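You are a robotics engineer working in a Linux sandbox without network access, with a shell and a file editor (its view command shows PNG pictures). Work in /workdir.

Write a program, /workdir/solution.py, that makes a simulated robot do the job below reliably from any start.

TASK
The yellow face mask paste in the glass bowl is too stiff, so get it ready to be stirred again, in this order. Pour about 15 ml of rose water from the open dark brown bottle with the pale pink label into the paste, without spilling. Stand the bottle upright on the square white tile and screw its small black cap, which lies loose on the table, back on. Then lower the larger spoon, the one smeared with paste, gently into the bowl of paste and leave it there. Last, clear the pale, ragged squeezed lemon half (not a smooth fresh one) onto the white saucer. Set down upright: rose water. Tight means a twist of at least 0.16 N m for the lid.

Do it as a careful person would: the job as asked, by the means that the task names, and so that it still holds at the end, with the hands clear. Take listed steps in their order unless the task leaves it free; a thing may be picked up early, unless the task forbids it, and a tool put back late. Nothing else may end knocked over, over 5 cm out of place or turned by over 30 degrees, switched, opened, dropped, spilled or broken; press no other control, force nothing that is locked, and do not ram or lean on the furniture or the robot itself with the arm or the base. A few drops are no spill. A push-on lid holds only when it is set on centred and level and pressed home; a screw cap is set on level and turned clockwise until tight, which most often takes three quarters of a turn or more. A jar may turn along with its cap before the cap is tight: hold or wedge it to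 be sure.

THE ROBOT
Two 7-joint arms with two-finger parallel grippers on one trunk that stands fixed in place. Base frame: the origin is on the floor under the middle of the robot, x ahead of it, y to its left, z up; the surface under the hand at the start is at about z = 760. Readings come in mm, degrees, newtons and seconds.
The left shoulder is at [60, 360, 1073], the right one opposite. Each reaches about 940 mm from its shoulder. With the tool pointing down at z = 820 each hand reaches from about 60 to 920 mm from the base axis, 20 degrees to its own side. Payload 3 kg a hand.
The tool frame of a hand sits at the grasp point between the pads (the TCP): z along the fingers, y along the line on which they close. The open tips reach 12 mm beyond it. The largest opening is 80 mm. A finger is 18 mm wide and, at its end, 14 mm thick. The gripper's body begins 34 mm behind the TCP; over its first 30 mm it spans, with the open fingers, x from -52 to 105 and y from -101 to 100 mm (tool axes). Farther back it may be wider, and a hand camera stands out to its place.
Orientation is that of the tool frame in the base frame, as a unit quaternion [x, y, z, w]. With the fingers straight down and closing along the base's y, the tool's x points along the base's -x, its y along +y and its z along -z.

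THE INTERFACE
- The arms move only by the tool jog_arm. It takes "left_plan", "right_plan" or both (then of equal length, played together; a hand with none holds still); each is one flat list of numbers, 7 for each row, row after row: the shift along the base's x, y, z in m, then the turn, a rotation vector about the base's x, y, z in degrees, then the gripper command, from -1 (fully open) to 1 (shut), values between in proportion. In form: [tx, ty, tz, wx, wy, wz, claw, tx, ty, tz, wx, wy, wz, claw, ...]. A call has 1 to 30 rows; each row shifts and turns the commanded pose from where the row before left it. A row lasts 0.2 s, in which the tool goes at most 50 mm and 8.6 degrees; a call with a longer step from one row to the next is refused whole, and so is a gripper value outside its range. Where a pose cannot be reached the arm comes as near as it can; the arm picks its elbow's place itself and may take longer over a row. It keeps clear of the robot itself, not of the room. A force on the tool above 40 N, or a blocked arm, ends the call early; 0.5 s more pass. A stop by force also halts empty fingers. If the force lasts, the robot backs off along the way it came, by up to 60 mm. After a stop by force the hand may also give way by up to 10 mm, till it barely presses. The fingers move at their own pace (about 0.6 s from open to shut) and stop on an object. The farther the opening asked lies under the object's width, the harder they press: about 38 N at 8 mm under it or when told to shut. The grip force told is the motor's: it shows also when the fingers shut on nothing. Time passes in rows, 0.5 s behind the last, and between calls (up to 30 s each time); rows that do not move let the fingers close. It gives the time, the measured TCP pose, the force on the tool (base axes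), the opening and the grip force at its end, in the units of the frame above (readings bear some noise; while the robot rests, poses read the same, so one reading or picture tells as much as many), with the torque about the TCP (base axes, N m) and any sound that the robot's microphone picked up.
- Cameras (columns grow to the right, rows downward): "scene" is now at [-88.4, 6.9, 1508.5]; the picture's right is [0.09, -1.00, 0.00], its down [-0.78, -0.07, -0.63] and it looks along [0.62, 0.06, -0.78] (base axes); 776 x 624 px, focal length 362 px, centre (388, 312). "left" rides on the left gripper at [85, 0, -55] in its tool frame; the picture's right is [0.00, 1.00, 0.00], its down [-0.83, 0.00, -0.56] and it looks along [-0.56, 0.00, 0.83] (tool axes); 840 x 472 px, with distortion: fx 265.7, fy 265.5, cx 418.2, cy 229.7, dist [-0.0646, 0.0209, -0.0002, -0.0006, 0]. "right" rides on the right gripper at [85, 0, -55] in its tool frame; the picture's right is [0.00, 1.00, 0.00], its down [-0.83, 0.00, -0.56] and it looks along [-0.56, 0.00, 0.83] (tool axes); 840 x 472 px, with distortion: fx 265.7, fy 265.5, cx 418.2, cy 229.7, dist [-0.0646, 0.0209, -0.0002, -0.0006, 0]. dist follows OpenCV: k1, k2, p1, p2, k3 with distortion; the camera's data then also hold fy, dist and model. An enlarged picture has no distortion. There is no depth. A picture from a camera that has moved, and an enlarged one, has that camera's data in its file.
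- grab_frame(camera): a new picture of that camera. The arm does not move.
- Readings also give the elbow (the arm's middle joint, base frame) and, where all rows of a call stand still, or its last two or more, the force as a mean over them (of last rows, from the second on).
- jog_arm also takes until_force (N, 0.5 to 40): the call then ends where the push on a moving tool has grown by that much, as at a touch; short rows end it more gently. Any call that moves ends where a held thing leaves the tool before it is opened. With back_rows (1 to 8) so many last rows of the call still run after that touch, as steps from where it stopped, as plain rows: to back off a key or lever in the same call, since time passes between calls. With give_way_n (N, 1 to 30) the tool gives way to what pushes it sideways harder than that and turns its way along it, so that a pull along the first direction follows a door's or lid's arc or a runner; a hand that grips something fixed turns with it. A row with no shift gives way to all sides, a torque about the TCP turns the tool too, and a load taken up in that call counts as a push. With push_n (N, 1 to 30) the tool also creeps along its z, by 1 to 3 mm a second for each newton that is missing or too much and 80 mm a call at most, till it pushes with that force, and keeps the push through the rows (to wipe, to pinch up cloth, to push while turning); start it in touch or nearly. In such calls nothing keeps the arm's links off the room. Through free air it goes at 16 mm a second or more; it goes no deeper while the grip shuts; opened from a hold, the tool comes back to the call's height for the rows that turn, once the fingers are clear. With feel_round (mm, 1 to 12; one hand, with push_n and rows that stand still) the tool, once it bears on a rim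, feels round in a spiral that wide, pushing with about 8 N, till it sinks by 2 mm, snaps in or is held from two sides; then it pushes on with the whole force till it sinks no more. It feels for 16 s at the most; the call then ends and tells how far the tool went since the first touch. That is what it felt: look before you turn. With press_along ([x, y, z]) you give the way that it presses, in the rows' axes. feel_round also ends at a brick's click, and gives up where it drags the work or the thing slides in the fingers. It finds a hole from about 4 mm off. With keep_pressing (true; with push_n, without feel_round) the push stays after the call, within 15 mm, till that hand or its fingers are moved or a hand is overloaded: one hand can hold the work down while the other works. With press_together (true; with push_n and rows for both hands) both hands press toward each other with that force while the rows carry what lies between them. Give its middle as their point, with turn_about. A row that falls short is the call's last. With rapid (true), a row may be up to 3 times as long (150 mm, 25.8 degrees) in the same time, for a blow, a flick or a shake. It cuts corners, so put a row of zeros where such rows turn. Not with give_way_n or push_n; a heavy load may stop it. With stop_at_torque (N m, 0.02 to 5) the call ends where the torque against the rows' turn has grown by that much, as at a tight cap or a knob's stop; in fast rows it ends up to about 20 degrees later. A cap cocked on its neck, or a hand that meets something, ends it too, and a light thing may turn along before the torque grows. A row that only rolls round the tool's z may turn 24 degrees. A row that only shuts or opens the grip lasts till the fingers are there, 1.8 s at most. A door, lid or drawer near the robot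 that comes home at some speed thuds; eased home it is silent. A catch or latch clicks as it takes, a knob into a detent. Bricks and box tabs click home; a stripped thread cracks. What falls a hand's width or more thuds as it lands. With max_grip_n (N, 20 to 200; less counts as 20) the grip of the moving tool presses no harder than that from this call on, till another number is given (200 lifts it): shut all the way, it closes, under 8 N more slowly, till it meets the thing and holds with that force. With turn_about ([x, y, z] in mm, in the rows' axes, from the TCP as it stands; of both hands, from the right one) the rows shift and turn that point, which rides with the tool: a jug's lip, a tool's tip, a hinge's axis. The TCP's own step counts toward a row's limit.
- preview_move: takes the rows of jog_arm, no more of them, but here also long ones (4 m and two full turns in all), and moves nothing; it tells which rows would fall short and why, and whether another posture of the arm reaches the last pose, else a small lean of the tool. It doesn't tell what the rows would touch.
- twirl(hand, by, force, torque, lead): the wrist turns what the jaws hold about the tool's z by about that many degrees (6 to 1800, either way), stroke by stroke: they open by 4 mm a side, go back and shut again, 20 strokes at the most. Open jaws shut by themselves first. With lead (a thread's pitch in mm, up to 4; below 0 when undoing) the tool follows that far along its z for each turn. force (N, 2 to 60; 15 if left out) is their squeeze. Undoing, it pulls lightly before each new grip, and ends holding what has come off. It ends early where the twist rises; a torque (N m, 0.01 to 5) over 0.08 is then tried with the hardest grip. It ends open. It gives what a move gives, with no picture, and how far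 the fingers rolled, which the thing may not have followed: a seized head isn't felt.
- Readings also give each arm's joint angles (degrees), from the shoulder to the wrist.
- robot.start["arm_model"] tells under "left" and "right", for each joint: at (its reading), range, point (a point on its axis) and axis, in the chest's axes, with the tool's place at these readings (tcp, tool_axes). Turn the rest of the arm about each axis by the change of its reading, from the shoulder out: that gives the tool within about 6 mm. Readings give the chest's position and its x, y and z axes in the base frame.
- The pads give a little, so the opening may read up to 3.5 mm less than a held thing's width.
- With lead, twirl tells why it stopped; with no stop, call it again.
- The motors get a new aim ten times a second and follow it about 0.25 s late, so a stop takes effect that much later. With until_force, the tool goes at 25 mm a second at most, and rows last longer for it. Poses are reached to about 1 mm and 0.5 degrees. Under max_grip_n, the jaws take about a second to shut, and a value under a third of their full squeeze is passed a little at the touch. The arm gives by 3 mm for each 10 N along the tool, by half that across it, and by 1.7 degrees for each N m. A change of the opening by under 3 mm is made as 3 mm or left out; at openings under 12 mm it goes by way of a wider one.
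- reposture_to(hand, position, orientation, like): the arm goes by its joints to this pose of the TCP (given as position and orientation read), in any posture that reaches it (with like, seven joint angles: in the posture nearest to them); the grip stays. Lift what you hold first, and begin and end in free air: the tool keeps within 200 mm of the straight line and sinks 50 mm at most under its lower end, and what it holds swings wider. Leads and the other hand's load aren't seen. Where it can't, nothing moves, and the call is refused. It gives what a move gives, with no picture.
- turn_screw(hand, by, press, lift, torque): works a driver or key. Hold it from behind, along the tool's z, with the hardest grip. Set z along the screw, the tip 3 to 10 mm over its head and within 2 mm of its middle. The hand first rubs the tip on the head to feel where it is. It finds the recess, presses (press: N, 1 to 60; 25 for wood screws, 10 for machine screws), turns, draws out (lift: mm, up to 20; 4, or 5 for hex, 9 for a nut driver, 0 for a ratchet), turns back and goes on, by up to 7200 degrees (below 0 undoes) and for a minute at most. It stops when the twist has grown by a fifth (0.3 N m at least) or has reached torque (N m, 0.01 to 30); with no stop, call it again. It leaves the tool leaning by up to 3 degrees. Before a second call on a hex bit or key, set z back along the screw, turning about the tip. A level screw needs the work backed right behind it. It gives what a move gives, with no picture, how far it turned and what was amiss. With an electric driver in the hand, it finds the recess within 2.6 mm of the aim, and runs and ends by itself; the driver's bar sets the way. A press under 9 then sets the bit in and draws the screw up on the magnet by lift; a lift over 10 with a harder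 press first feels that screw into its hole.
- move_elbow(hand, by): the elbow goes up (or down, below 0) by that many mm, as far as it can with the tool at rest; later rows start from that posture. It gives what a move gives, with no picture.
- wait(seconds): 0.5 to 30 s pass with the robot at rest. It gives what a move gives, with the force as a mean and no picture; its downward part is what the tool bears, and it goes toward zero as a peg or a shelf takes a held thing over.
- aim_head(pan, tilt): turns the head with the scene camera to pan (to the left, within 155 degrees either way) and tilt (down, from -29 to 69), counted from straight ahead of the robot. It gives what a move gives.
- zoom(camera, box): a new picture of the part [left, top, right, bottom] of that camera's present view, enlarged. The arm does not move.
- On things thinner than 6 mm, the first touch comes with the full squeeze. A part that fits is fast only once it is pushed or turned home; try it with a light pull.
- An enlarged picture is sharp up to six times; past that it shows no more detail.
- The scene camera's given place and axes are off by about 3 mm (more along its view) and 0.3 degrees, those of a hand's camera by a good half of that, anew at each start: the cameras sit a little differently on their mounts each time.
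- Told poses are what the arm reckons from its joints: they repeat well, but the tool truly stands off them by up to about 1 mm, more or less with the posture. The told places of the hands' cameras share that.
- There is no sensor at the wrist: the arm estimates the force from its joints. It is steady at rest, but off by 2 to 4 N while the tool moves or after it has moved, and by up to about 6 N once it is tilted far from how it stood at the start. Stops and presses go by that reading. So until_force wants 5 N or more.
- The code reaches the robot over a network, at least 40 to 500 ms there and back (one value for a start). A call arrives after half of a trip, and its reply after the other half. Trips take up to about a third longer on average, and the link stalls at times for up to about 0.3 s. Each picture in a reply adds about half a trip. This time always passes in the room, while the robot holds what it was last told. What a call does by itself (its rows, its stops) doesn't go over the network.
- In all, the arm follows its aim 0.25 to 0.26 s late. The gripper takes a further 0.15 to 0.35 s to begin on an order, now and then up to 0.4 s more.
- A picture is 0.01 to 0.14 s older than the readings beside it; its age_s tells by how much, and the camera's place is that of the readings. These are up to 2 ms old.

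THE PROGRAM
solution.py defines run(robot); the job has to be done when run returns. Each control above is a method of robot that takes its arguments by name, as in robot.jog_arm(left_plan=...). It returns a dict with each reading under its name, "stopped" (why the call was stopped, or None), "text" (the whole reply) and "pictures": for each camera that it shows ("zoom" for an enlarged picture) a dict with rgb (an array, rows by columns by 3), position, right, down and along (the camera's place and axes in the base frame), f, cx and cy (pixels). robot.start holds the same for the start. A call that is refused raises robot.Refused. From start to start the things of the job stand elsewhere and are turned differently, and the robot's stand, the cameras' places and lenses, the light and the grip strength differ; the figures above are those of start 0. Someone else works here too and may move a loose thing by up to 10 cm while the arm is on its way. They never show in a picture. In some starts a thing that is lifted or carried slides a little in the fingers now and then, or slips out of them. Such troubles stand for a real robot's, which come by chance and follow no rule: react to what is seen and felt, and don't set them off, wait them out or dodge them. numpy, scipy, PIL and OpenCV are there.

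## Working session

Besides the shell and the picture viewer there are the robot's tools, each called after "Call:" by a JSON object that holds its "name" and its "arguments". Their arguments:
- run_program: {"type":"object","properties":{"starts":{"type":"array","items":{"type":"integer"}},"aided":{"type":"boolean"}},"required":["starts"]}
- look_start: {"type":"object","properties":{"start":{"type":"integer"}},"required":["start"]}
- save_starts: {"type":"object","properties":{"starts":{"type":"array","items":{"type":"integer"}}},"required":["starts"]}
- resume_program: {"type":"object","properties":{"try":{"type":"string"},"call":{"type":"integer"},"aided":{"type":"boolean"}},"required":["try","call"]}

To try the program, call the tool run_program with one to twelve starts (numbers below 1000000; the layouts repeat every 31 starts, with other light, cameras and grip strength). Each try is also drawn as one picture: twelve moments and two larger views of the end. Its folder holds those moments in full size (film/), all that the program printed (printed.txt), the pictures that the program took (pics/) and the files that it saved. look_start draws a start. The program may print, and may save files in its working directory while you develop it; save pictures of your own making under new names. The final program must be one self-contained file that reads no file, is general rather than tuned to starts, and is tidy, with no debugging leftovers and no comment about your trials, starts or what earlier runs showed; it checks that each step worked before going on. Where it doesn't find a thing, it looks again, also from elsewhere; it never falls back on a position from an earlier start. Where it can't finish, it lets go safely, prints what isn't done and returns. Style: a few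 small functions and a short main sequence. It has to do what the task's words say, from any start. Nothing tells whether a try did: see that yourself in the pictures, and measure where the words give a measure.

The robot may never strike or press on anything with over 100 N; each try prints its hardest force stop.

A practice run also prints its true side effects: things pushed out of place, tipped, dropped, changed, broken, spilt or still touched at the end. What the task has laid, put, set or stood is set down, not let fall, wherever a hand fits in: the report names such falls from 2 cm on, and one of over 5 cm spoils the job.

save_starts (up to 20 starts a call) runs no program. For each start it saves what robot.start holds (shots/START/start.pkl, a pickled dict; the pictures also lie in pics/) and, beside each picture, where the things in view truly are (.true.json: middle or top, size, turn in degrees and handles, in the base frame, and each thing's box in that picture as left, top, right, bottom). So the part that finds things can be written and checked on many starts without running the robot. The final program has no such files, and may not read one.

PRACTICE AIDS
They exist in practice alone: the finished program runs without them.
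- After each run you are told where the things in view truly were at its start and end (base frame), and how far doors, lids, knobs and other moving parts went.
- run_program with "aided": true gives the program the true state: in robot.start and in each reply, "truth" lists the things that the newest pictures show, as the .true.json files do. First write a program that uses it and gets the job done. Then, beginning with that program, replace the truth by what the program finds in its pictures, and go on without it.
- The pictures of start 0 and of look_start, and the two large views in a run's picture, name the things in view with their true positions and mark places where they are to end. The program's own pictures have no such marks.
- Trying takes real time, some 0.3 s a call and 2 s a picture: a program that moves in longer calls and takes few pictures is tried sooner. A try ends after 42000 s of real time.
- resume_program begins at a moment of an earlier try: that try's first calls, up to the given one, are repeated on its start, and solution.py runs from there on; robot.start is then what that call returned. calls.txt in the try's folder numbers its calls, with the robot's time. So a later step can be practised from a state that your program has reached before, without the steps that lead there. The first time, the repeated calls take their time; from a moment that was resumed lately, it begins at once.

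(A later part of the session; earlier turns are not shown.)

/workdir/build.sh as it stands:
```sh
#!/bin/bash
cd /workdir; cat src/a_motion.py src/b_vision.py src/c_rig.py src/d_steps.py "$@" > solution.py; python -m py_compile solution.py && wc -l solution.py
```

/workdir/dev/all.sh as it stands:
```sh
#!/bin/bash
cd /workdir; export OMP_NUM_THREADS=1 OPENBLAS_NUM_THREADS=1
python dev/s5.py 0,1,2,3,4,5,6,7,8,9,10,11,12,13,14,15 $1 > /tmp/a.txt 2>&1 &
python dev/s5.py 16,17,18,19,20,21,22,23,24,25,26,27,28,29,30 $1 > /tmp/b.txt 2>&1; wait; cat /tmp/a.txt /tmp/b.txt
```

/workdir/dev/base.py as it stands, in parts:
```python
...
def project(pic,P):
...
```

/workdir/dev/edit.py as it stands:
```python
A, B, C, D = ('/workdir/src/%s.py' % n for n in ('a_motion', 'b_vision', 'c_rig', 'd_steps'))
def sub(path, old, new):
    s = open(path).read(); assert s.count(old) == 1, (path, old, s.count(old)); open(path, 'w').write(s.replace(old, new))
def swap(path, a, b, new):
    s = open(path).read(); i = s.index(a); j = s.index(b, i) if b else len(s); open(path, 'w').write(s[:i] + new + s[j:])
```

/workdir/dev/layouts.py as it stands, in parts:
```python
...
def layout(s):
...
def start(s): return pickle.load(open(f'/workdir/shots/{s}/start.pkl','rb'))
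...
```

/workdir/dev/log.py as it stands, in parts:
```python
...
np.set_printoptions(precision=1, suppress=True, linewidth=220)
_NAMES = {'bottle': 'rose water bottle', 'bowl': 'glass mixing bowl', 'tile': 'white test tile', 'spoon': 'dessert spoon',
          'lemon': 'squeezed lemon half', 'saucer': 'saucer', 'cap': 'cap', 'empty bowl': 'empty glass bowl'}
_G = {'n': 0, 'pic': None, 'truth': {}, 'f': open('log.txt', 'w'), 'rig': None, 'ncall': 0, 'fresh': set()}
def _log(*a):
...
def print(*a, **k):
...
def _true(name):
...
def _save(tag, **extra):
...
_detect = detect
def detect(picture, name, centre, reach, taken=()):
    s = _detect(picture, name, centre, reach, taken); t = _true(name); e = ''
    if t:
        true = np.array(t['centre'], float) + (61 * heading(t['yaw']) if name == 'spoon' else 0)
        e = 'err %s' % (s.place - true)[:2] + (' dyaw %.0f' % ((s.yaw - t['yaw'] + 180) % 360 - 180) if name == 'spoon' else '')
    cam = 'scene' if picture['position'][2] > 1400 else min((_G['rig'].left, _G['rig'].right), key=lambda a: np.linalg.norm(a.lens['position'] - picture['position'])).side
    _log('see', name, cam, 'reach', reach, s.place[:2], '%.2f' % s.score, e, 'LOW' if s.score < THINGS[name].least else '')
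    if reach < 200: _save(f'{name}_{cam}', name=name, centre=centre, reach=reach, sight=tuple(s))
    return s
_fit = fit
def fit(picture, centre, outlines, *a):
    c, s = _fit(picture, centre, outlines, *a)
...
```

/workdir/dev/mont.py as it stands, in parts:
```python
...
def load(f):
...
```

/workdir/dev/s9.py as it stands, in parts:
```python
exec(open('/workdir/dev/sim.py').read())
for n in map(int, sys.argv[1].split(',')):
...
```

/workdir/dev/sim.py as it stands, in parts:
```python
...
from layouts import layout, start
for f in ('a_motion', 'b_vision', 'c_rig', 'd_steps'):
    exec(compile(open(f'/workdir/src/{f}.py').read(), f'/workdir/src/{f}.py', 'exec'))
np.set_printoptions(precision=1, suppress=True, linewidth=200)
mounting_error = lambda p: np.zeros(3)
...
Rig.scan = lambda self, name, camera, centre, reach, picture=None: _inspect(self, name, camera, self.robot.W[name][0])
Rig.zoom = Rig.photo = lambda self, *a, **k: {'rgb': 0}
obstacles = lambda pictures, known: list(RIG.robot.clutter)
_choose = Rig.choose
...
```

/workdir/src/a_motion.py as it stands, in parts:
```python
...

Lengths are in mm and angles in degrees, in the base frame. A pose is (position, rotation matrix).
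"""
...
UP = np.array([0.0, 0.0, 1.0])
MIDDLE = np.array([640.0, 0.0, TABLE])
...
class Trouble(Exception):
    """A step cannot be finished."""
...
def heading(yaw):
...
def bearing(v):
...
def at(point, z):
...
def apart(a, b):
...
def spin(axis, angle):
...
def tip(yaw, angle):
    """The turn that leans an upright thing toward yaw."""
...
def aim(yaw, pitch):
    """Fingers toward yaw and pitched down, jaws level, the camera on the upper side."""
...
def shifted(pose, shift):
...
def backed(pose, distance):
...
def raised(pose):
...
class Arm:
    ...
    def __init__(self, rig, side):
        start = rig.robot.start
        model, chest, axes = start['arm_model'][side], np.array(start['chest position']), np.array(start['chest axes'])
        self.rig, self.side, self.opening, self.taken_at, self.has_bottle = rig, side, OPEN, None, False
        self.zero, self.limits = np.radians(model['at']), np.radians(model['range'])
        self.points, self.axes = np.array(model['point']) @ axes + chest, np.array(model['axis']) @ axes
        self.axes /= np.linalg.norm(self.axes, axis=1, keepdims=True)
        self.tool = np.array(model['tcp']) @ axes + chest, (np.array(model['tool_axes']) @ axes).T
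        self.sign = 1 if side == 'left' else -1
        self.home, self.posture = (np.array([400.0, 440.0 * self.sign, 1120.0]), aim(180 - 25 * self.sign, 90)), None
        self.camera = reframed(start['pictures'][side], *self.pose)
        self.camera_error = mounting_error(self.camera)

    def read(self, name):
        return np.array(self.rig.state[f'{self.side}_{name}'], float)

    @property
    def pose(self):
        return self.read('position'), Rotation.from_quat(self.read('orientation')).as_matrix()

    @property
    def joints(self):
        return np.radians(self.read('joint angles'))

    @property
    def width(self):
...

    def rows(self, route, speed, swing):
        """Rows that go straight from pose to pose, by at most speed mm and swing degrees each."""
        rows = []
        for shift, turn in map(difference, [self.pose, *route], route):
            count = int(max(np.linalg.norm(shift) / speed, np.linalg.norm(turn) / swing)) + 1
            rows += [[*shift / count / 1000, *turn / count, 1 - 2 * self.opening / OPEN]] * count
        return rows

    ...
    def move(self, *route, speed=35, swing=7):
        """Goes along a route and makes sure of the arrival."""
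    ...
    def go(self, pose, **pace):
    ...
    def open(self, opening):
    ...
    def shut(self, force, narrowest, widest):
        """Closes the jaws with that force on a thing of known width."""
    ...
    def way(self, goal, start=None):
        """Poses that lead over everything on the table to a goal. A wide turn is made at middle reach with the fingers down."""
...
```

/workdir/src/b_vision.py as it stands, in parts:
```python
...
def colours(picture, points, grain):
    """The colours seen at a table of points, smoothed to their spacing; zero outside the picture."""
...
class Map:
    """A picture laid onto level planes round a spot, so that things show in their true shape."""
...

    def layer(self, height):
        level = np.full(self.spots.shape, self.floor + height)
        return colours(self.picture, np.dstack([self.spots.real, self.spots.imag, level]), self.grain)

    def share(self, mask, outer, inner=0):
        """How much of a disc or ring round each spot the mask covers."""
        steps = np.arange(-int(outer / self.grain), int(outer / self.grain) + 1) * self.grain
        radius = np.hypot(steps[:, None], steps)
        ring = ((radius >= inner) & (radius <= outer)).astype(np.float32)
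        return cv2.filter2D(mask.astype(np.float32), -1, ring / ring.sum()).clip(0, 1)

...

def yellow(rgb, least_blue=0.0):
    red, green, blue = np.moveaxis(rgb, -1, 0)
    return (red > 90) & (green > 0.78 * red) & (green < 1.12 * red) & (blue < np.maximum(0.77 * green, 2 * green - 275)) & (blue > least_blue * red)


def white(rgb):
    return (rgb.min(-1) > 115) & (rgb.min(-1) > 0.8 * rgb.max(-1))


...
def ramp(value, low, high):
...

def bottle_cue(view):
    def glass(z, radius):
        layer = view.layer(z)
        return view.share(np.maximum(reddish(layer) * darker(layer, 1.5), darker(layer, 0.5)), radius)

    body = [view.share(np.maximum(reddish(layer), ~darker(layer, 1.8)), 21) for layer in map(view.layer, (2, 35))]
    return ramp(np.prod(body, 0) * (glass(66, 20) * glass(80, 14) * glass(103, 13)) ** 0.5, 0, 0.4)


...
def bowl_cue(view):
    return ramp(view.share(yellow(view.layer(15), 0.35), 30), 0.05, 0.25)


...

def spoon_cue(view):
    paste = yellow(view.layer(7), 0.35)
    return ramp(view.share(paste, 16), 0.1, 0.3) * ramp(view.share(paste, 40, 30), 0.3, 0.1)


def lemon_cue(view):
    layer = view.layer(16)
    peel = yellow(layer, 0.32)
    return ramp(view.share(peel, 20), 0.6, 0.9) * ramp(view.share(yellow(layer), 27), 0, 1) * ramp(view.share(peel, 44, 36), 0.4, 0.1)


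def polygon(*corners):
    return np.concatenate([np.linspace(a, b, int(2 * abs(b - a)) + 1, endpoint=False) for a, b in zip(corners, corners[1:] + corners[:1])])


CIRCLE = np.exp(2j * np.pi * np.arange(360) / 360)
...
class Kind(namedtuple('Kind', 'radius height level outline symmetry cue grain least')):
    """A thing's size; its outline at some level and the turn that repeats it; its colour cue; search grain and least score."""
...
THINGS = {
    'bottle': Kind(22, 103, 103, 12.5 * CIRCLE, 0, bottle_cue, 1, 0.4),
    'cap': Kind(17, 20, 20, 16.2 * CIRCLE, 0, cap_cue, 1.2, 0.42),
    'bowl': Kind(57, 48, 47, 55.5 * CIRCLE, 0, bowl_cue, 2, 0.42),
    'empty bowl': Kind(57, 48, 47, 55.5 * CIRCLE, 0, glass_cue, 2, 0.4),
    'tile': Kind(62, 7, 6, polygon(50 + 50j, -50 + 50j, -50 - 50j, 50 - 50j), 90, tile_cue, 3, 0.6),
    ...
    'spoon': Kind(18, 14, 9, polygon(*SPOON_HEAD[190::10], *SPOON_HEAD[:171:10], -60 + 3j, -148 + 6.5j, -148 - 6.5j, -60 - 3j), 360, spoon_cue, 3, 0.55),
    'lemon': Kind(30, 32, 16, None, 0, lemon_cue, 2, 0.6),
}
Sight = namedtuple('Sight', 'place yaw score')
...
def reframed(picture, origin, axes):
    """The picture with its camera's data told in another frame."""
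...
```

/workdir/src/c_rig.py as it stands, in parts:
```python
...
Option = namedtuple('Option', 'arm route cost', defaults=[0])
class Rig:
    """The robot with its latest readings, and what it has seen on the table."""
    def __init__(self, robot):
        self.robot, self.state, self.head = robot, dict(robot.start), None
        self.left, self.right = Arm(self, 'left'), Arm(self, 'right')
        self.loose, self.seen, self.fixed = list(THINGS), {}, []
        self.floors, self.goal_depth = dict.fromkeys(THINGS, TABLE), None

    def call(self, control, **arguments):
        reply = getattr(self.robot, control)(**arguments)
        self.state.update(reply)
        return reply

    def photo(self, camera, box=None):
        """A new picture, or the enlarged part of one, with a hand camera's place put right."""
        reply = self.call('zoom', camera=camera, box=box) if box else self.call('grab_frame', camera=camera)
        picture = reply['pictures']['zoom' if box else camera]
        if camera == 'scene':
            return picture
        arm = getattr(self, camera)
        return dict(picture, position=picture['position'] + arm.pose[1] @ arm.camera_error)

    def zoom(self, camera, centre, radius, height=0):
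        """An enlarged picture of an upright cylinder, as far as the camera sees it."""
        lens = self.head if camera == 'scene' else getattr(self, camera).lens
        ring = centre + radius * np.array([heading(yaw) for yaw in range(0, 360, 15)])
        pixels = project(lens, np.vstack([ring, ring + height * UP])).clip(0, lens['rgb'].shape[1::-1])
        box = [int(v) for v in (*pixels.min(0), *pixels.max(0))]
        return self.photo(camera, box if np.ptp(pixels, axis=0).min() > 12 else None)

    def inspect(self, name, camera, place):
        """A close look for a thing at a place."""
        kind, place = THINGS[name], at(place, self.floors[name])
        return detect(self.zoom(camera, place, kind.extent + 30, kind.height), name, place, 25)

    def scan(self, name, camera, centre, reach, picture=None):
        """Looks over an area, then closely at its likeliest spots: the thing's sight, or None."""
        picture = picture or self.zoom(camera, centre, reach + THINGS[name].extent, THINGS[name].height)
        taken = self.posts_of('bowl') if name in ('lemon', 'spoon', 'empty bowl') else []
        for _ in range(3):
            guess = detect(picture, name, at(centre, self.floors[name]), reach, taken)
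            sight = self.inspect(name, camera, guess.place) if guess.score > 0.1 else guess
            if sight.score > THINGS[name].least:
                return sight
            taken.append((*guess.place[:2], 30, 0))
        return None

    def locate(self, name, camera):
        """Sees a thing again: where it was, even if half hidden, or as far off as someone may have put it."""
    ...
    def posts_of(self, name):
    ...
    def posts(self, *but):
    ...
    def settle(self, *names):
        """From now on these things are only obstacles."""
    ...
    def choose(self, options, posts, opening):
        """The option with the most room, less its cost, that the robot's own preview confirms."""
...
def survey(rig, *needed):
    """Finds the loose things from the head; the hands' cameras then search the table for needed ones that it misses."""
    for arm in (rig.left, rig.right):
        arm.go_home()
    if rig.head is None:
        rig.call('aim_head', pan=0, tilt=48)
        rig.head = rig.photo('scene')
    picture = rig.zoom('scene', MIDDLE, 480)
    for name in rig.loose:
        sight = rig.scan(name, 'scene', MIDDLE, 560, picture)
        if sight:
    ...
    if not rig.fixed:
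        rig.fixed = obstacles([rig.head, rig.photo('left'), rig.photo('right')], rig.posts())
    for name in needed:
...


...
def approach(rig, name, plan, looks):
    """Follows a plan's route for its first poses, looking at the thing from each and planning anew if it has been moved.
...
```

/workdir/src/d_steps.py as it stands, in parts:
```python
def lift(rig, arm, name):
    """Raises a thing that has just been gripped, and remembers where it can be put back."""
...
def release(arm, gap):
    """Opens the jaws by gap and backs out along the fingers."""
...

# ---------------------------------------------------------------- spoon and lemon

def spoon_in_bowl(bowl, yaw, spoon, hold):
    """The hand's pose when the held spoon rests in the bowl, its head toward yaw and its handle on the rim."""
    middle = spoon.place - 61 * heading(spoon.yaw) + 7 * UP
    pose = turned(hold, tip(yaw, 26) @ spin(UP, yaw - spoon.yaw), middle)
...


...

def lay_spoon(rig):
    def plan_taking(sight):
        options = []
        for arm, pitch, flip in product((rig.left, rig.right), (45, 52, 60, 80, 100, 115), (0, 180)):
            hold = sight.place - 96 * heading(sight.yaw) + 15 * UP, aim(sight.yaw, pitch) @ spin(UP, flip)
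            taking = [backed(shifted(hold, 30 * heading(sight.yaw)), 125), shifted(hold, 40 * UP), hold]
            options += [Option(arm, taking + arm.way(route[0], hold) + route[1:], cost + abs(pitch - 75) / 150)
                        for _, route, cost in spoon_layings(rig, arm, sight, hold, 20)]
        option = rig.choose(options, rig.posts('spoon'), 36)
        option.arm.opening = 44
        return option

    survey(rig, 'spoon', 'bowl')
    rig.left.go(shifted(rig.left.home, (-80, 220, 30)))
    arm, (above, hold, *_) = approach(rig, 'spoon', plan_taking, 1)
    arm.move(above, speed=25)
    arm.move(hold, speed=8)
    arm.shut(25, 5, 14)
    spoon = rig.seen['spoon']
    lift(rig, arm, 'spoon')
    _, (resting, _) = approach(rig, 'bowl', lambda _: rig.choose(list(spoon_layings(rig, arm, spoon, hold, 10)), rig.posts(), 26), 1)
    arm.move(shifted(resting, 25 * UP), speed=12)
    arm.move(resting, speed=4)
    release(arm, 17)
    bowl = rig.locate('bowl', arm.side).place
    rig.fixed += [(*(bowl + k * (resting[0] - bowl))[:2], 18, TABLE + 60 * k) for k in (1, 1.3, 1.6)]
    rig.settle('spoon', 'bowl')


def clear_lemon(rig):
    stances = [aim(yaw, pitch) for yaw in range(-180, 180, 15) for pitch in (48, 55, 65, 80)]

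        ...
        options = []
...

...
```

```bash
cd /workdir && cat > dev/e2.py <<'E'
# colour cues under changed exposure, on all saved close looks
import pickle,glob,sys,collections
for f in ('a_motion','b_vision'): exec(open(f'/workdir/src/{f}.py').read())
N={'bowl':'glass mixing bowl','spoon':'dessert spoon','lemon':'squeezed lemon half','empty bowl':'empty glass bowl','tile':'white test tile','saucer':'saucer','bottle':'rose water bottle','cap':'cap'}
name=sys.argv[1]; gains=[float(g) for g in sys.argv[2].split(',')]; seen=set(); rows=[]
for f in sorted(glob.glob((sys.argv[3] if len(sys.argv)>3 else 'runs/0[2-9]*')+'/[0-9][0-9][0-9]_%s_*.pkl'%name.replace(' ','_'))):
    D=pickle.load(open(f,'rb')); t=D['truth'].get(N[name])
    if not t or 'centre' not in D: continue
    true=np.array(t['centre'],float)+(61*heading(t['yaw']) if name=='spoon' else 0)
    hit=apart(true,D['centre'])<D['reach']+3
    key=(f.split('/')[1][3:],tuple((D['pic']['position']/30).round()),tuple((np.array(D['centre'])/30).round()))
    if key in seen: continue
    seen.add(key); out=[]
    s=D['pic']['rgb'].mean(2); level=np.median(s[s<110])
    for g in gains:
        p=dict(D['pic']); p['rgb']=(p['rgb']*(g/level if g>5 else g)).clip(0,255).astype(np.uint8)
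        r=detect(p,name,D['centre'],D['reach']); out.append((r.score,apart(r.place,true)))
    rows.append((hit,min(o[0] for o in out) if hit else -max(o[0] for o in out),f[5:-4],level,out))
for want in (True,False):
    R=sorted([r for r in rows if r[0]==want],key=lambda r:r[1]); print('true' if want else 'false',len(R))
    for r in R[:9 if want else 5]: print('  ',r[2],'lvl%.0f'%r[3],*['%.2f/%.0f'%o for o in r[4]])
    if want: print('   errors',np.percentile([o[1] for r in R for o in r[4] if o[0]>THINGS[name].least and 'scene' not in r[2]] or [0],[50,90,100]).round(1))
E
for n in lemon bowl spoon; do OMP_NUM_THREADS=1 python dev/e2.py $n 1,35,68,78; done
```

```text
true 11
   021_start31/015_lemon_scene lvl66 0.09/8 0.00/232 0.16/8 0.00/232
   022_start34/014_lemon_scene lvl60 0.09/13 0.00/241 0.53/8 0.04/13
   022_start35/013_lemon_scene lvl60 0.82/4 0.13/7 0.59/3 0.20/5
   023_start32/202_lemon_left lvl54 0.99/4 0.94/4 0.90/4 0.55/11
   021_start33/013_lemon_scene lvl50 0.94/7 0.88/8 0.92/6 0.62/6
   023_start32/191_lemon_left lvl67 0.95/1 0.63/5 0.95/1 0.76/4
   022_start32/013_lemon_scene lvl47 0.93/5 0.88/4 0.92/6 0.65/10
   023_start32/189_lemon_left lvl65 0.97/1 0.77/2 0.95/1 0.81/1
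   023_start33/183_lemon_left lvl54 0.93/1 0.89/0 0.91/1 0.78/2
   errors [1.5 4.1 5.4]
false 7
   021_start31/099_lemon_scene lvl62 0.90/603 0.83/602 0.91/602 0.89/599
   021_start31/132_lemon_scene lvl63 0.88/508 0.83/504 0.89/507 0.88/502
   023_start31/082_lemon_scene lvl62 0.88/508 0.81/505 0.88/508 0.87/503
   022_start34/212_lemon_scene lvl55 0.71/618 0.60/618 0.86/616 0.80/612
   021_start31/016_lemon_scene lvl65 0.00/417 0.00/417 0.25/325 0.00/417
true 27
   023_start31/231_bowl_right lvl73 0.06/21 0.01/23 0.02/22 0.04/22
   021_start31/009_bowl_scene lvl65 0.60/4 0.12/20 0.83/4 0.33/3
   023_start31/304_bowl_right lvl68 0.32/25 0.12/19 0.32/25 0.29/25
   021_start31/008_bowl_scene lvl66 0.61/4 0.12/20 0.84/4 0.35/3
   022_start32/082_bowl_left lvl57 0.64/4 0.64/4 0.65/4 0.18/16
   023_start31/247_bowl_right lvl66 0.34/25 0.19/25 0.36/25 0.33/25
   023_start31/176_bowl_right lvl44 0.21/22 0.21/22 0.22/22 0.21/21
   021_start31/051_bowl_left lvl71 0.86/2 0.25/2 0.85/2 0.71/2
   022_start34/205_bowl_scene lvl60 0.37/16 0.28/16 0.72/6 0.36/16
   errors [2.9 3.9 4.5]
false 30
   021_start31/064_bowl_left lvl60 0.82/3 0.82/3 0.83/3 0.83/3
   022_start34/207_bowl_scene lvl60 0.38/16 0.28/16 0.37/16 0.37/16
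   023_start31/248_bowl_right lvl77 0.32/25 0.09/19 0.12/19 0.31/25
   021_start31/010_bowl_scene lvl55 0.27/340 0.17/339 0.24/339 0.20/339
   023_start31/255_bowl_left lvl53 0.23/299 0.23/299 0.25/291 0.24/291
true 11
   022_start32/012_spoon_scene lvl50 0.81/6 0.81/6 0.82/6 0.27/15
   021_start31/014_spoon_scene lvl52 0.84/4 0.84/4 0.84/4 0.39/6
   023_start32/164_spoon_left lvl71 0.86/0 0.48/12 0.86/0 0.86/1
   022_start34/304_spoon_right lvl68 0.91/1 0.52/12 0.91/1 0.88/2
   022_start34/013_spoon_scene lvl49 0.66/6 0.66/6 0.56/5 0.53/6
   022_start35/054_spoon_scene lvl51 0.68/8 0.68/8 0.67/9 0.66/8
   022_start35/012_spoon_scene lvl55 0.81/9 0.81/9 0.81/9 0.82/9
   021_start33/012_spoon_scene lvl50 0.87/7 0.87/7 0.86/7 0.83/8
   023_start31/211_spoon_left lvl57 0.91/2 0.91/2 0.91/2 0.88/4
   errors [2.  4.6 4.6]
false 6
   021_start31/198_spoon_scene lvl56 0.25/212 0.26/213 0.24/212 0.23/212
   021_start31/098_spoon_scene lvl54 0.25/213 0.25/214 0.23/212 0.23/212
   023_start31/199_spoon_scene lvl61 0.25/497 0.25/497 0.25/497 0.25/497
   023_start31/268_spoon_scene lvl60 0.25/497 0.25/497 0.25/497 0.24/497
   021_start31/096_spoon_scene lvl70 0.23/723 0.24/722 0.24/723 0.23/722
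```

```bash
cd /workdir/ && python dev/d3.py runs/022_start34/014_lemon_scene.pkl runs/022_start35/013_lemon_scene.pkl runs/022_start34/212_lemon_scene.pkl runs/022_start32/013_lemon_scene.pkl runs/023_start32/{189,191,202}_lemon_left.pkl runs/022_start34/205_bowl_scene.pkl runs/023_start31/247_bowl_right.pkl runs/023_start32/{036_bowl_right,172_bowl_left,177_bowl_left}.pkl && echo ok
```

```text
ok
```

View /workdir/m1.png

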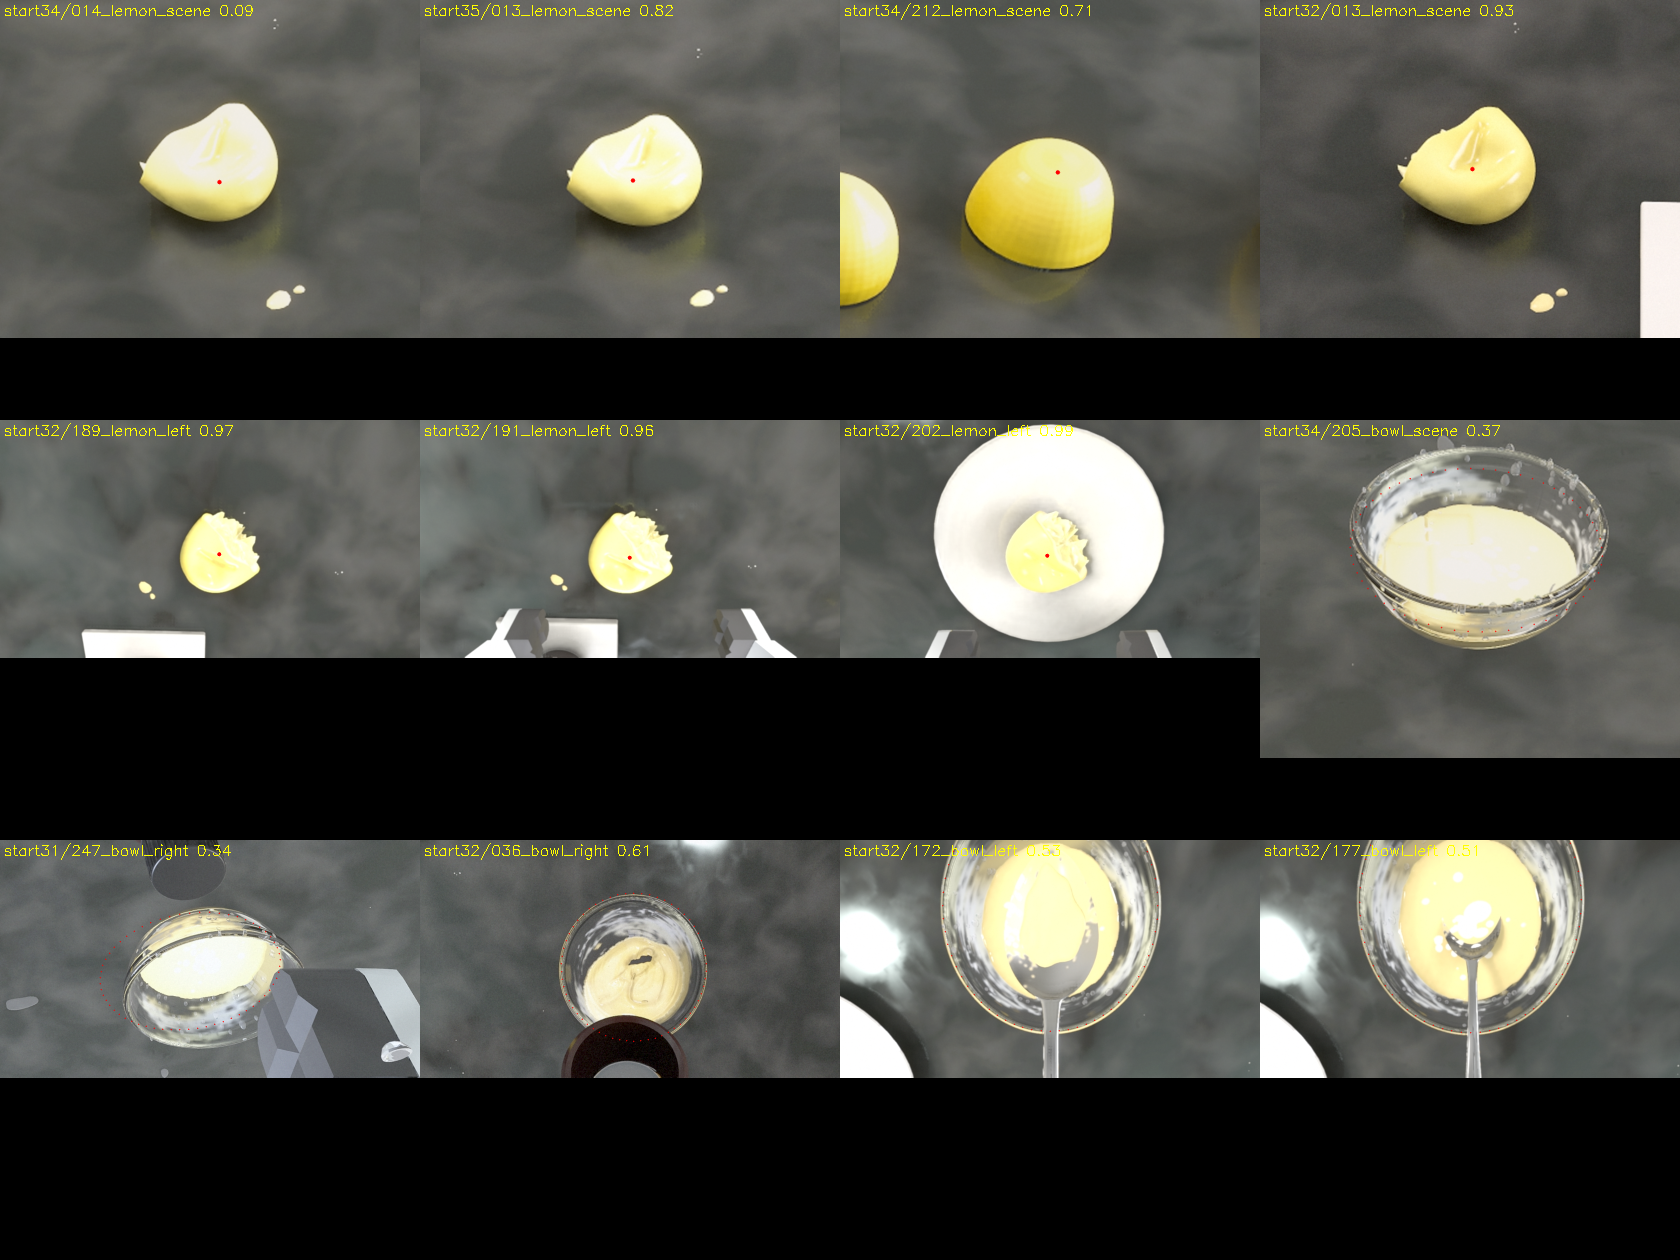

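```bash
cd /workdir && cat > dev/e3.py <<'E'
import pickle,glob,sys
for f in ('a_motion','b_vision'): exec(open(f'/workdir/src/{f}.py').read())
sys.path.insert(0,'dev'); from layouts import layout
def stats(p,c,g):
    p=dict(p); p['rgb']=(p['rgb']*g).clip(0,255).astype(np.uint8)
    v=Map(p,at(c,760),34,2); L=v.layer(16); m=yellow(L)&(abs(v.spots-complex(*c[:2]))<34); r=L[...,2]/np.maximum(L[...,0],1)
    return [(m&(r<t)).sum()/(np.pi*17*17) for t in (0.25,0.32,0.38,0.44)]
S={(k,g):[] for k in 'sf' for g in (1.,1.3)}
for n in range(31):
    T=layout(n); p=pickle.load(open(f'shots/{n}/start.pkl','rb'))['pictures']['scene']; c=np.array(T['squeezed lemon half']['centre'],float)
    for g in (1.,1.3): S['s',g].append(stats(p,c,g))
for f in glob.glob('runs/02*/[0-9][0-9][0-9]_lemon_*.pkl'):
    D=pickle.load(open(f,'rb')); c=np.array(D['truth']['squeezed lemon half']['centre'],float)
    for g in (1.,1.3):
        if apart(c,D['centre'])<30: S['s',g].append(stats(D['pic'],c,g))
        elif D['sight'][2]>0.5: S['f',g].append(stats(D['pic'],D['sight'][0],g))
for k,v in S.items(): print(k,len(v),np.round(np.percentile(v,[0,50,100],axis=0),2).tolist())
E
python dev/e3.py
```

```text
('s', 1.0) 68 [[0.0, 0.0, 0.0, 0.0], [0.0, 0.0, 0.05, 0.16], [0.0, 0.02, 0.16, 0.38]]
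('s', 1.3) 68 [[0.0, 0.0, 0.0, 0.0], [0.0, 0.0, 0.04, 0.12], [0.01, 0.02, 0.16, 0.34]]
('f', 1.0) 11 [[0.09, 0.16, 0.23, 0.28], [0.1, 0.17, 0.23, 0.3], [0.14, 0.19, 0.26, 0.32]]
('f', 1.3) 11 [[0.06, 0.1, 0.16, 0.21], [0.07, 0.11, 0.16, 0.22], [0.1, 0.15, 0.19, 0.24]]
```

```bash
cd /workdir && cat > /tmp/e.py <<'E'
exec(open('/workdir/dev/edit.py').read())
sub(B, '''def bottle_cue(view):''', '''def creamy(view, layer):
    """1 on pale yellow paste or peel, and a little less on overexposed spots near it."""
    pale = yellow(layer, 0.32)
    return np.maximum(pale, 0.85 * (layer.min(2) > 215) * (view.share(pale, 40) > 0.01))


def bottle_cue(view):''')
sub(B, "ramp(view.share(yellow(view.layer(15), 0.35), 30), 0.05, 0.25)", "ramp(view.share(creamy(view, view.layer(15)), 30), 0.05, 0.25)")
swap(B, "def spoon_cue", "def polygon", '''def spoon_cue(view):
    layer = view.layer(7)
    return ramp(view.share(creamy(view, layer), 16), 0.1, 0.3) * ramp(view.share(yellow(layer), 40, 30), 0.3, 0.1)


def lemon_cue(view):
    """A pale lump of the right size, without the deep yellow of fresh peel."""
    layer = view.layer(16)
    peel, pale = creamy(view, layer), yellow(layer, 0.32)
    lump = view.share(peel, 27) * ramp(view.share(peel, 20), 0.55, 0.8) * ramp(view.share(pale, 27), 0.01, 0.06)
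    apart_from_others = ramp(view.share(pale, 44, 36), 0.4, 0.1) * (1 - 0.4 * view.share(peel, 44, 36))
    return lump * apart_from_others * ramp(view.share(yellow(layer) & ~pale, 38), 0.08, 0.025)


''')
sub(B, "lemon_cue, 2, 0.6)", "lemon_cue, 2, 0.55)")
E
python /tmp/e.py; for n in lemon bowl spoon "empty bowl"; do OMP_NUM_THREADS=1 python dev/e2.py "$n" 1,1.15,1.3; done
```

```text
true 11
   022_start34/014_lemon_scene lvl60 0.35/12 0.91/6 0.88/6
   023_start32/202_lemon_left lvl54 0.78/4 0.68/11 0.65/15
   023_start33/197_lemon_left lvl52 0.89/1 0.68/4 0.66/13
   021_start31/015_lemon_scene lvl66 0.88/4 0.88/4 0.86/4
   023_start33/185_lemon_left lvl44 0.91/1 0.91/1 0.91/1
   022_start35/013_lemon_scene lvl60 0.96/8 0.95/8 0.92/8
   022_start32/013_lemon_scene lvl47 0.92/4 0.92/5 0.92/5
   023_start33/183_lemon_left lvl54 0.93/1 0.93/1 0.93/1
   023_start32/191_lemon_left lvl67 0.99/2 0.96/1 0.93/2
   errors [ 1.3 11.5 15. ]
false 7
   021_start31/016_lemon_scene lvl65 0.78/305 0.77/302 0.73/302
   021_start31/017_lemon_scene lvl66 0.76/304 0.65/308 0.64/305
   021_start31/132_lemon_scene lvl63 0.68/522 0.70/520 0.73/518
   023_start31/082_lemon_scene lvl62 0.66/523 0.69/522 0.72/519
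   021_start31/099_lemon_scene lvl62 0.55/617 0.63/617 0.66/615
true 27
   023_start31/176_bowl_right lvl44 0.21/22 0.22/22 0.23/22
   022_start35/034_bowl_left lvl39 0.30/4 0.31/4 0.31/4
   023_start33/171_bowl_right lvl50 0.51/3 0.51/3 0.52/3
   023_start33/036_bowl_right lvl54 0.55/4 0.55/4 0.54/4
   023_start32/172_bowl_left lvl62 0.54/3 0.54/3 0.55/3
   023_start31/036_bowl_right lvl60 0.56/2 0.56/2 0.56/2
   023_start33/166_bowl_right lvl51 0.60/4 0.60/4 0.61/4
   023_start31/304_bowl_right lvl68 0.62/3 0.62/3 0.62/3
   023_start31/247_bowl_right lvl66 0.64/3 0.64/3 0.63/3
   errors [2.8 3.7 4.5]
false 30
   021_start31/064_bowl_left lvl60 0.82/3 0.83/3 0.83/3
   023_start31/233_bowl_right lvl80 0.56/5 0.55/5 0.64/4
   022_start34/207_bowl_scene lvl60 0.38/16 0.37/16 0.37/16
   023_start31/248_bowl_right lvl77 0.36/25 0.36/25 0.35/25
   021_start31/010_bowl_scene lvl55 0.27/340 0.27/340 0.27/340
true 11
   023_start32/164_spoon_left lvl71 0.86/0 0.86/1 -0.00/533
   022_start34/013_spoon_scene lvl49 0.66/6 0.66/6 0.65/6
   022_start35/054_spoon_scene lvl51 0.68/8 0.68/9 0.68/9
   022_start32/012_spoon_scene lvl50 0.81/6 0.81/6 0.81/6
   022_start35/012_spoon_scene lvl55 0.81/9 0.81/9 0.82/9
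   021_start31/014_spoon_scene lvl52 0.84/4 0.84/4 0.84/4
   021_start33/012_spoon_scene lvl50 0.87/7 0.87/7 0.86/7
   023_start31/169_spoon_right lvl61 0.89/1 0.89/1 0.88/2
   023_start33/159_spoon_right lvl53 0.89/5 0.90/5 0.90/5
   errors [1.6 4.6 4.6]
false 6
   021_start31/198_spoon_scene lvl56 0.25/212 0.24/212 0.23/212
   023_start31/199_spoon_scene lvl61 0.25/497 0.25/497 0.25/497
   023_start31/268_spoon_scene lvl60 0.25/497 0.25/497 0.24/497
   021_start31/098_spoon_scene lvl54 0.25/213 0.24/212 0.23/212
   021_start31/096_spoon_scene lvl70 0.07/739 0.08/739 0.08/739
true 4
   021_start31/011_empty_bowl_scene lvl76 0.63/6 0.57/6 0.19/13
   022_start32/009_empty_bowl_scene lvl55 0.64/6 0.64/6 0.64/6
   022_start34/010_empty_bowl_scene lvl66 0.65/8 0.65/8 0.65/8
   021_start33/009_empty_bowl_scene lvl55 0.65/6 0.65/6 0.65/6
   errors [0. 0. 0.]
false 8
   022_start35/091_empty_bowl_scene lvl43 0.29/217 0.32/216 0.33/216
   023_start33/152_empty_bowl_scene lvl32 0.33/243 0.33/243 0.33/243
   023_start33/150_empty_bowl_scene lvl57 0.30/191 0.30/191 0.30/191
   022_start35/049_empty_bowl_scene lvl59 0.29/851 0.30/851 0.20/851
   023_start33/151_empty_bowl_scene lvl49 0.26/378 0.27/378 0.27/378
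```

```bash
cd /workdir && cat > dev/e4.py <<'E'
import pickle,glob,sys
for f in ('a_motion','b_vision'): exec(open(f'/workdir/src/{f}.py').read())
sys.path.insert(0,'dev'); from layouts import layout
for n in range(31):
    T=layout(n); P=pickle.load(open(f'shots/{n}/start.pkl','rb'))['pictures']; c=np.array(T['squeezed lemon half']['centre'],float); out=[]
    for k,p in P.items():
        v=Map(p,at(c,760),18,2); L=v.layer(16); m=abs(v.spots-complex(*c[:2]))<16; s=p['rgb'].mean(2)
        out.append('%s lvl%.0f y%.2f %s'%(k[0],np.median(s[s<110]),yellow(L)[m].mean(),np.percentile(L[m],85,axis=0).astype(int)))
    if n%2==0: print(n,*out,sep=' | ')
D=pickle.load(open('runs/022_start34/014_lemon_scene.pkl','rb')); c=D['truth']['squeezed lemon half']['centre']
print(Map(D['pic'],at(c,760),24,6).layer(16)[:,4].astype(int).tolist())
E
python dev/e4.py
```

```text
0 | s lvl44 y0.97 [232 219 114] | r lvl52 y1.00 [254 244 146] | l lvl52 y1.00 [253 247 150]
2 | s lvl48 y1.00 [234 216 119] | r lvl46 y1.00 [243 222 119] | l lvl46 y1.00 [229 232 128]
4 | s lvl55 y1.00 [205 191 105] | r lvl50 y1.00 [244 241 141] | l lvl51 y1.00 [248 249 148]
6 | s lvl62 y1.00 [201 185  98] | r lvl45 y1.00 [226 214 113] | l lvl43 y1.00 [221 208 121]
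8 | s lvl48 y1.00 [211 194  93] | r lvl48 y1.00 [223 209 114] | l lvl48 y1.00 [234 221 127]
10 | s lvl80 y0.70 [178 158  74] | r lvl48 y1.00 [248 234 120] | l lvl43 y1.00 [235 214 110]
12 | s lvl49 y1.00 [218 201 105] | r lvl51 y1.00 [254 248 144] | l lvl60 y1.00 [254 254 157]
14 | s lvl46 y1.00 [227 216 116] | r lvl46 y1.00 [213 214 121] | l lvl40 y1.00 [209 202 108]
16 | s lvl54 y0.97 [231 218 111] | r lvl55 y1.00 [254 254 151] | l lvl48 y1.00 [247 241 131]
18 | s lvl70 y1.00 [207 189 105] | r lvl49 y1.00 [251 245 132] | l lvl44 y1.00 [232 215 127]
20 | s lvl47 y1.00 [230 202 102] | r lvl47 y1.00 [238 221 117] | l lvl46 y1.00 [248 230 123]
22 | s lvl54 y1.00 [210 198 107] | r lvl48 y1.00 [249 235 131] | l lvl50 y1.00 [253 241 149]
24 | s lvl49 y1.00 [220 207 109] | r lvl53 y1.00 [250 248 156] | l lvl48 y1.00 [233 230 134]
26 | s lvl76 y1.00 [223 204 108] | r lvl47 y1.00 [230 218 121] | l lvl48 y1.00 [254 236 124]
28 | s lvl49 y1.00 [251 236 121] | r lvl52 y1.00 [254 252 153] | l lvl43 y1.00 [221 205 118]
30 | s lvl60 y1.00 [212 186  91] | r lvl50 y1.00 [231 236 134] | l lvl43 y1.00 [223 215 113]
[[136, 124, 51], [204, 189, 94], [233, 226, 160], [235, 230, 203], [235, 230, 202], [235, 230, 199], [235, 230, 199], [227, 222, 193], [169, 164, 143]]
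```

```bash
cd /workdir && cat > /tmp/e.py <<'E'
exec(open('/workdir/dev/edit.py').read())
swap(B, "def creamy", "def bottle_cue", "")
swap(B, "    def layer(self, height):", "    def share", '''    def layer(self, height, picture=None):
        level = np.full(self.spots.shape, self.floor + height)
        return colours(picture or self.picture, np.dstack([self.spots.real, self.spots.imag, level]), self.grain)

''')
swap(B, "def yellow", "def white", '''def yellow(view, height, least_blue=0.32, most_blue=1.0):
    """Where a layer is yellow. Pale things often burn out in an enlarged picture, so the whole one counts too."""
    red, green, blue = np.moveaxis([view.layer(height), view.layer(height, view.picture['whole'])], -1, 0)
    hue = (red > 90) & (green > 0.78 * red) & (green < 1.12 * red) & (blue < np.maximum(0.77 * green, 2 * green - 275))
    return np.any(hue & (blue >= least_blue * red) & (blue < most_blue * red), 0)


''')
sub(B, "creamy(view, view.layer(15))", "yellow(view, 15)")
swap(B, "def spoon_cue", "def polygon", '''def spoon_cue(view):
    paste = yellow(view, 7)
    return ramp(view.share(paste, 16), 0.1, 0.3) * ramp(view.share(paste, 40, 30), 0.3, 0.1)


def lemon_cue(view):
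    """A pale lump of the right size, without the deep yellow of fresh peel."""
    pale, fresh = yellow(view, 16), yellow(view, 16, 0, 0.3)
    lump = view.share(pale, 27) * ramp(view.share(pale, 20), 0.6, 0.9) * ramp(view.share(pale, 44, 36), 0.4, 0.1)
    return lump * ramp(view.share(fresh, 36), 0.12, 0.05)


''')
swap(A, '''    @property
    def lens(self):''', "    def rows(", "")
sub(A, '''        self.camera = reframed(start['pictures'][side], *self.pose)
        self.camera_error = mounting_error(self.camera)''', '''        self.camera_error = mounting_error(reframed(start['pictures'][side], *self.pose))''')
sub(C, "self.robot, self.state, self.head = robot, dict(robot.start), None", "self.robot, self.state, self.frames = robot, dict(robot.start), {}")
swap(C, "    def call(self", "    def inspect", '''    def call(self, control, **arguments):
        reply = getattr(self.robot, control)(**arguments)
        self.state.update(reply)
        if 'camera' not in arguments:
            self.frames = {}
        return reply

    def photo(self, camera, box=None):
        """A new picture, or the enlarged part of one, with a hand camera's place put right."""
        reply = self.call('zoom', camera=camera, box=box) if box else self.call('grab_frame', camera=camera)
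        picture = reply['pictures']['zoom' if box else camera]
        if camera == 'scene':
            return picture
        arm = getattr(self, camera)
        return dict(picture, position=picture['position'] + arm.pose[1] @ arm.camera_error)

    def frame(self, camera):
        """A camera's whole picture, taken since the last move."""
        if camera not in self.frames:
            self.frames[camera] = self.photo(camera)
        return self.frames[camera]

    def zoom(self, camera, centre, radius, height=0):
        """An enlarged picture of an upright cylinder, as far as the camera sees it."""
        whole = self.frame(camera)
        ring = centre + radius * np.array([heading(yaw) for yaw in range(0, 360, 15)])
        pixels = project(whole, np.vstack([ring, ring + height * UP])).clip(0, whole['rgb'].shape[1::-1])
        box = [int(v) for v in (*pixels.min(0), *pixels.max(0))]
        return dict(self.photo(camera, box) if np.ptp(pixels, axis=0).min() > 12 else whole, whole=whole)

''')
swap(C, "    if rig.head is None:", "    picture = rig.zoom('scene', MIDDLE, 480)", "    rig.call('aim_head', pan=0, tilt=48)\n")
sub(C, "obstacles([rig.head, rig.photo('left'), rig.photo('right')], rig.posts())", "obstacles([rig.frame(camera) for camera in ('scene', 'left', 'right')], rig.posts())")
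sub('/workdir/dev/sim.py', "Rig.zoom = Rig.photo =", "Rig.zoom = Rig.frame = Rig.photo =")
sub('/workdir/dev/log.py', "    s = _detect(picture, name, centre, reach, taken); t = _true(name); e = ''", "    s = _detect(picture, name, centre, reach, taken); t = _true(name); e = ''; _G['pic'] = picture")
E
python /tmp/e.py; cat > dev/e5.py <<'E'
# yellow things in the whole start pictures
import pickle,glob,sys
for f in ('a_motion','b_vision'): exec(open(f'/workdir/src/{f}.py').read())
sys.path.insert(0,'dev'); from layouts import layout
o=[]
for n in range(31):
    T=layout(n); p=pickle.load(open(f'shots/{n}/start.pkl','rb'))['pictures']['scene']; c=np.array(T['squeezed lemon half']['centre'],float); b=T['glass mixing bowl']['centre']
    q=dict(p,rgb=(p['rgb']*1.4).clip(0,255).astype(np.uint8),whole=p); bowl=[(b[0],b[1],57,0)]
    s=detect(q,'lemon',MIDDLE,560,bowl); t=detect(q,'lemon',MIDDLE,560,[(c[0],c[1],50,0)])
    o.append('%.2f/%.0f/%.2f'%(s.score,apart(s.place,c),t.score))
print(*o)
E
python dev/e5.py
```

```text
1.00/11/0.19 1.00/12/0.22 1.00/6/0.50 0.98/8/0.45 1.00/1/0.91 0.99/7/0.39 0.96/5/0.39 0.98/6/0.20 1.00/11/0.22 0.99/3/0.96 0.95/19/0.54 0.99/11/0.34 1.00/11/0.12 1.00/10/0.47 1.00/7/0.37 1.00/11/0.82 0.99/13/0.41 0.99/4/0.74 0.99/4/0.22 1.00/4/0.32 1.00/13/0.32 1.00/6/0.27 1.00/7/0.22 1.00/7/0.56 0.99/5/0.34 1.00/9/0.25 1.00/2/0.44 1.00/5/0.93 1.00/8/0.30 1.00/5/0.40 0.98/8/0.42
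```

```bash
cd /workdir && sed -i 's/\[(c\[0\],c\[1\],50,0)\])/[(c[0],c[1],50,0)]+bowl)/' dev/e5.py && python dev/e5.py
```

```text
1.00/11/0.19 1.00/12/0.24 1.00/6/0.50 0.98/8/0.45 1.00/1/0.00 0.99/7/0.26 0.96/5/0.04 0.98/6/0.20 1.00/11/0.22 0.99/3/0.00 0.95/19/0.06 0.99/11/0.18 1.00/11/0.00 1.00/10/0.47 1.00/7/0.20 1.00/11/0.16 0.99/13/0.41 0.99/4/0.05 0.99/4/0.21 1.00/4/0.24 1.00/13/0.18 1.00/6/0.27 1.00/7/0.19 1.00/7/0.56 0.99/5/0.27 1.00/9/0.12 1.00/2/0.44 1.00/5/0.39 1.00/8/0.19 1.00/5/0.40 0.98/8/0.42
```

```bash
cd /workdir && cat > /tmp/e.py <<'E'
exec(open('/workdir/dev/edit.py').read())
sub(B, "lemon_cue, 2, 0.55),\n}", "lemon_cue, 2, 0.68),\n}\nHANDLE = Kind(7, 4, 2, polygon(3j, -87 + 6.5j, -87 - 6.5j, -3j), 360, lambda view: 1.0, 1, 0.35)")
swap(D, "def spoon_in_bowl", "def lay_spoon", '''def spoon_rest(bowl, yaw):
    """The pose of the spoon's middle when it rests in the bowl, its head toward yaw and its handle on the rim."""
    return bowl + 46 * UP - 49 * heading(yaw), tip(yaw, 26) @ spin(UP, yaw)


def spoon_layings(rig, arm, grasp, step):
    """Ways to see the bowl beside the held spoon and lower it in, at a cost where its handle would be in the way of the lemon."""
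    bowl, later = rig.seen['bowl'].place, rig.posts_of('lemon') + rig.posts_of('saucer')
    for yaw in range(-180, 180, step):
        middle, axes = spoon_rest(bowl, yaw)
        pose = middle + axes @ SPOON_GRIP, axes @ grasp
        side = np.sign((bowl - arm.points[0]) @ pose[1][:, 1])
        look = raised((bowl - pose[1] @ (0, 80 * side, 210), pose[1]))
        crowding = sum(max(0, 1.5 - apart(bowl - 120 * heading(yaw), post) / 90) for post in later)
        yield Option(arm, [look, shifted(pose, 100 * UP), pose, backed(pose, 75), look], crowding)


def check_spoon(rig, arm, grasp):
    """Makes sure that the handle rises out of the bowl, and notes it as an obstacle."""
    middle, axes = spoon_rest(rig.locate('bowl', arm.side).place, bearing(arm.pose[1] @ grasp[0]))
    picture = reframed(rig.zoom(arm.side, middle, 100, 40), middle, axes)
    if search(picture, HANDLE, np.zeros(3), 25, HANDLE.grain, range(-30, 31, 2), ()).score < HANDLE.least:
        raise Trouble('the spoon does not lie in the bowl')
    rig.fixed += [(x, y, 18, z + 12) for x, y, z in middle - np.outer((15, 45, 75), axes[:, 0])]


''')
sub(D, "# ---------------------------------------------------------------- spoon and lemon\n", "# ---------------------------------------------------------------- spoon and lemon\n\nSPOON_GRIP = np.array([-35.0, 0.0, 8.0])\n\n")
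swap(D, "def lay_spoon", "def clear_lemon", '''def lay_spoon(rig):
    def plan_taking(sight):
        options, axes = [], spin(UP, sight.yaw)
        for arm, pitch, flip in product((rig.left, rig.right), (45, 52, 60, 80, 100, 115), (0, 180)):
            grasp = aim(0, pitch) @ spin(UP, flip)
            hold = sight.place + axes @ (SPOON_GRIP + (-61, 0, 7)), axes @ grasp
            taking = [backed(shifted(hold, 30 * axes[:, 0]), 125), shifted(hold, 40 * UP), hold]
            options += [Option(arm, taking + arm.way(route[0], hold) + route[1:-1], cost + abs(pitch - 75) / 150)
                        for _, route, cost in spoon_layings(rig, arm, grasp, 20)]
        option = rig.choose(options, rig.posts('spoon'), 36)
        option.arm.opening = 44
        return option

    survey(rig, 'spoon', 'bowl')
    rig.left.go(shifted(rig.left.home, (-80, 220, 30)))
    arm, (above, hold, *_) = approach(rig, 'spoon', plan_taking, 1)
    arm.move(above, speed=25)
    arm.move(hold, speed=8)
    arm.shut(25, 5, 14)
    grasp = spin(UP, -rig.seen['spoon'].yaw) @ hold[1]
    lift(rig, arm, 'spoon')
    _, (above, resting, _, look) = approach(rig, 'bowl', lambda _: rig.choose(list(spoon_layings(rig, arm, grasp, 10)), rig.posts(), 26), 1)
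    arm.move(above, shifted(resting, 25 * UP), speed=15)
    arm.move(resting, speed=4)
    release(arm, 17)
    arm.move(look)
    check_spoon(rig, arm, grasp)
    rig.settle('spoon')


''')
sub('/workdir/dev/log.py', "_fit = fit\n", '''_search = search
def search(picture, kind, *a):
    s = _search(picture, kind, *a)
    if kind is HANDLE: _log('HANDLE', s.place, s.yaw, '%.2f' % s.score); _G['pic'] = picture; _save('handle')
    return s
_fit = fit
''')
sub('/workdir/dev/sim.py', "obstacles = lambda", "search = lambda *a: Sight(0, 0, 1)\nreframed = lambda *a: None\nobstacles = lambda")
E
python /tmp/e.py; ./build.sh dev/log.py; time dev/all.sh | sed -E 's/ (cap:l0.86|yaw-?[0-9]+\/c[0-9.]+)//g; s/ [A-Za-z_]+:[lr]0\.[5-9][0-9]//g'
```

```text
1167 solution.py
0 
1 
2 
3 
4 REPOSTURE right REPOSTURE left Llaying:l0.48 
5 REPOSTURE right 
6 
7 
8 REPOSTURE right 
9 REPOSTURE right REPOSTURE left 
10 gb:r0.24 
11 
12 REPOSTURE right REPOSTURE left 
13 cap:l0.46 
14 REPOSTURE right 
15 
16 
17 REPOSTURE right 
18 
19 REPOSTURE right 
20 
21 
22 
23 gb:r-0.18 tilt:r0.10 tilt:r0.10 
24 gb:r0.47 
25 REPOSTURE right 
26 gb:r-0.18 tilt:r0.10 tilt:r0.10 
27 
28 REPOSTURE right REPOSTURE right Llaying:l0.37 Llaying:l0.21 
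29 
30 REPOSTURE right 
real	3m27.115s
user	6m18.310s
sys	0m22.538s
```

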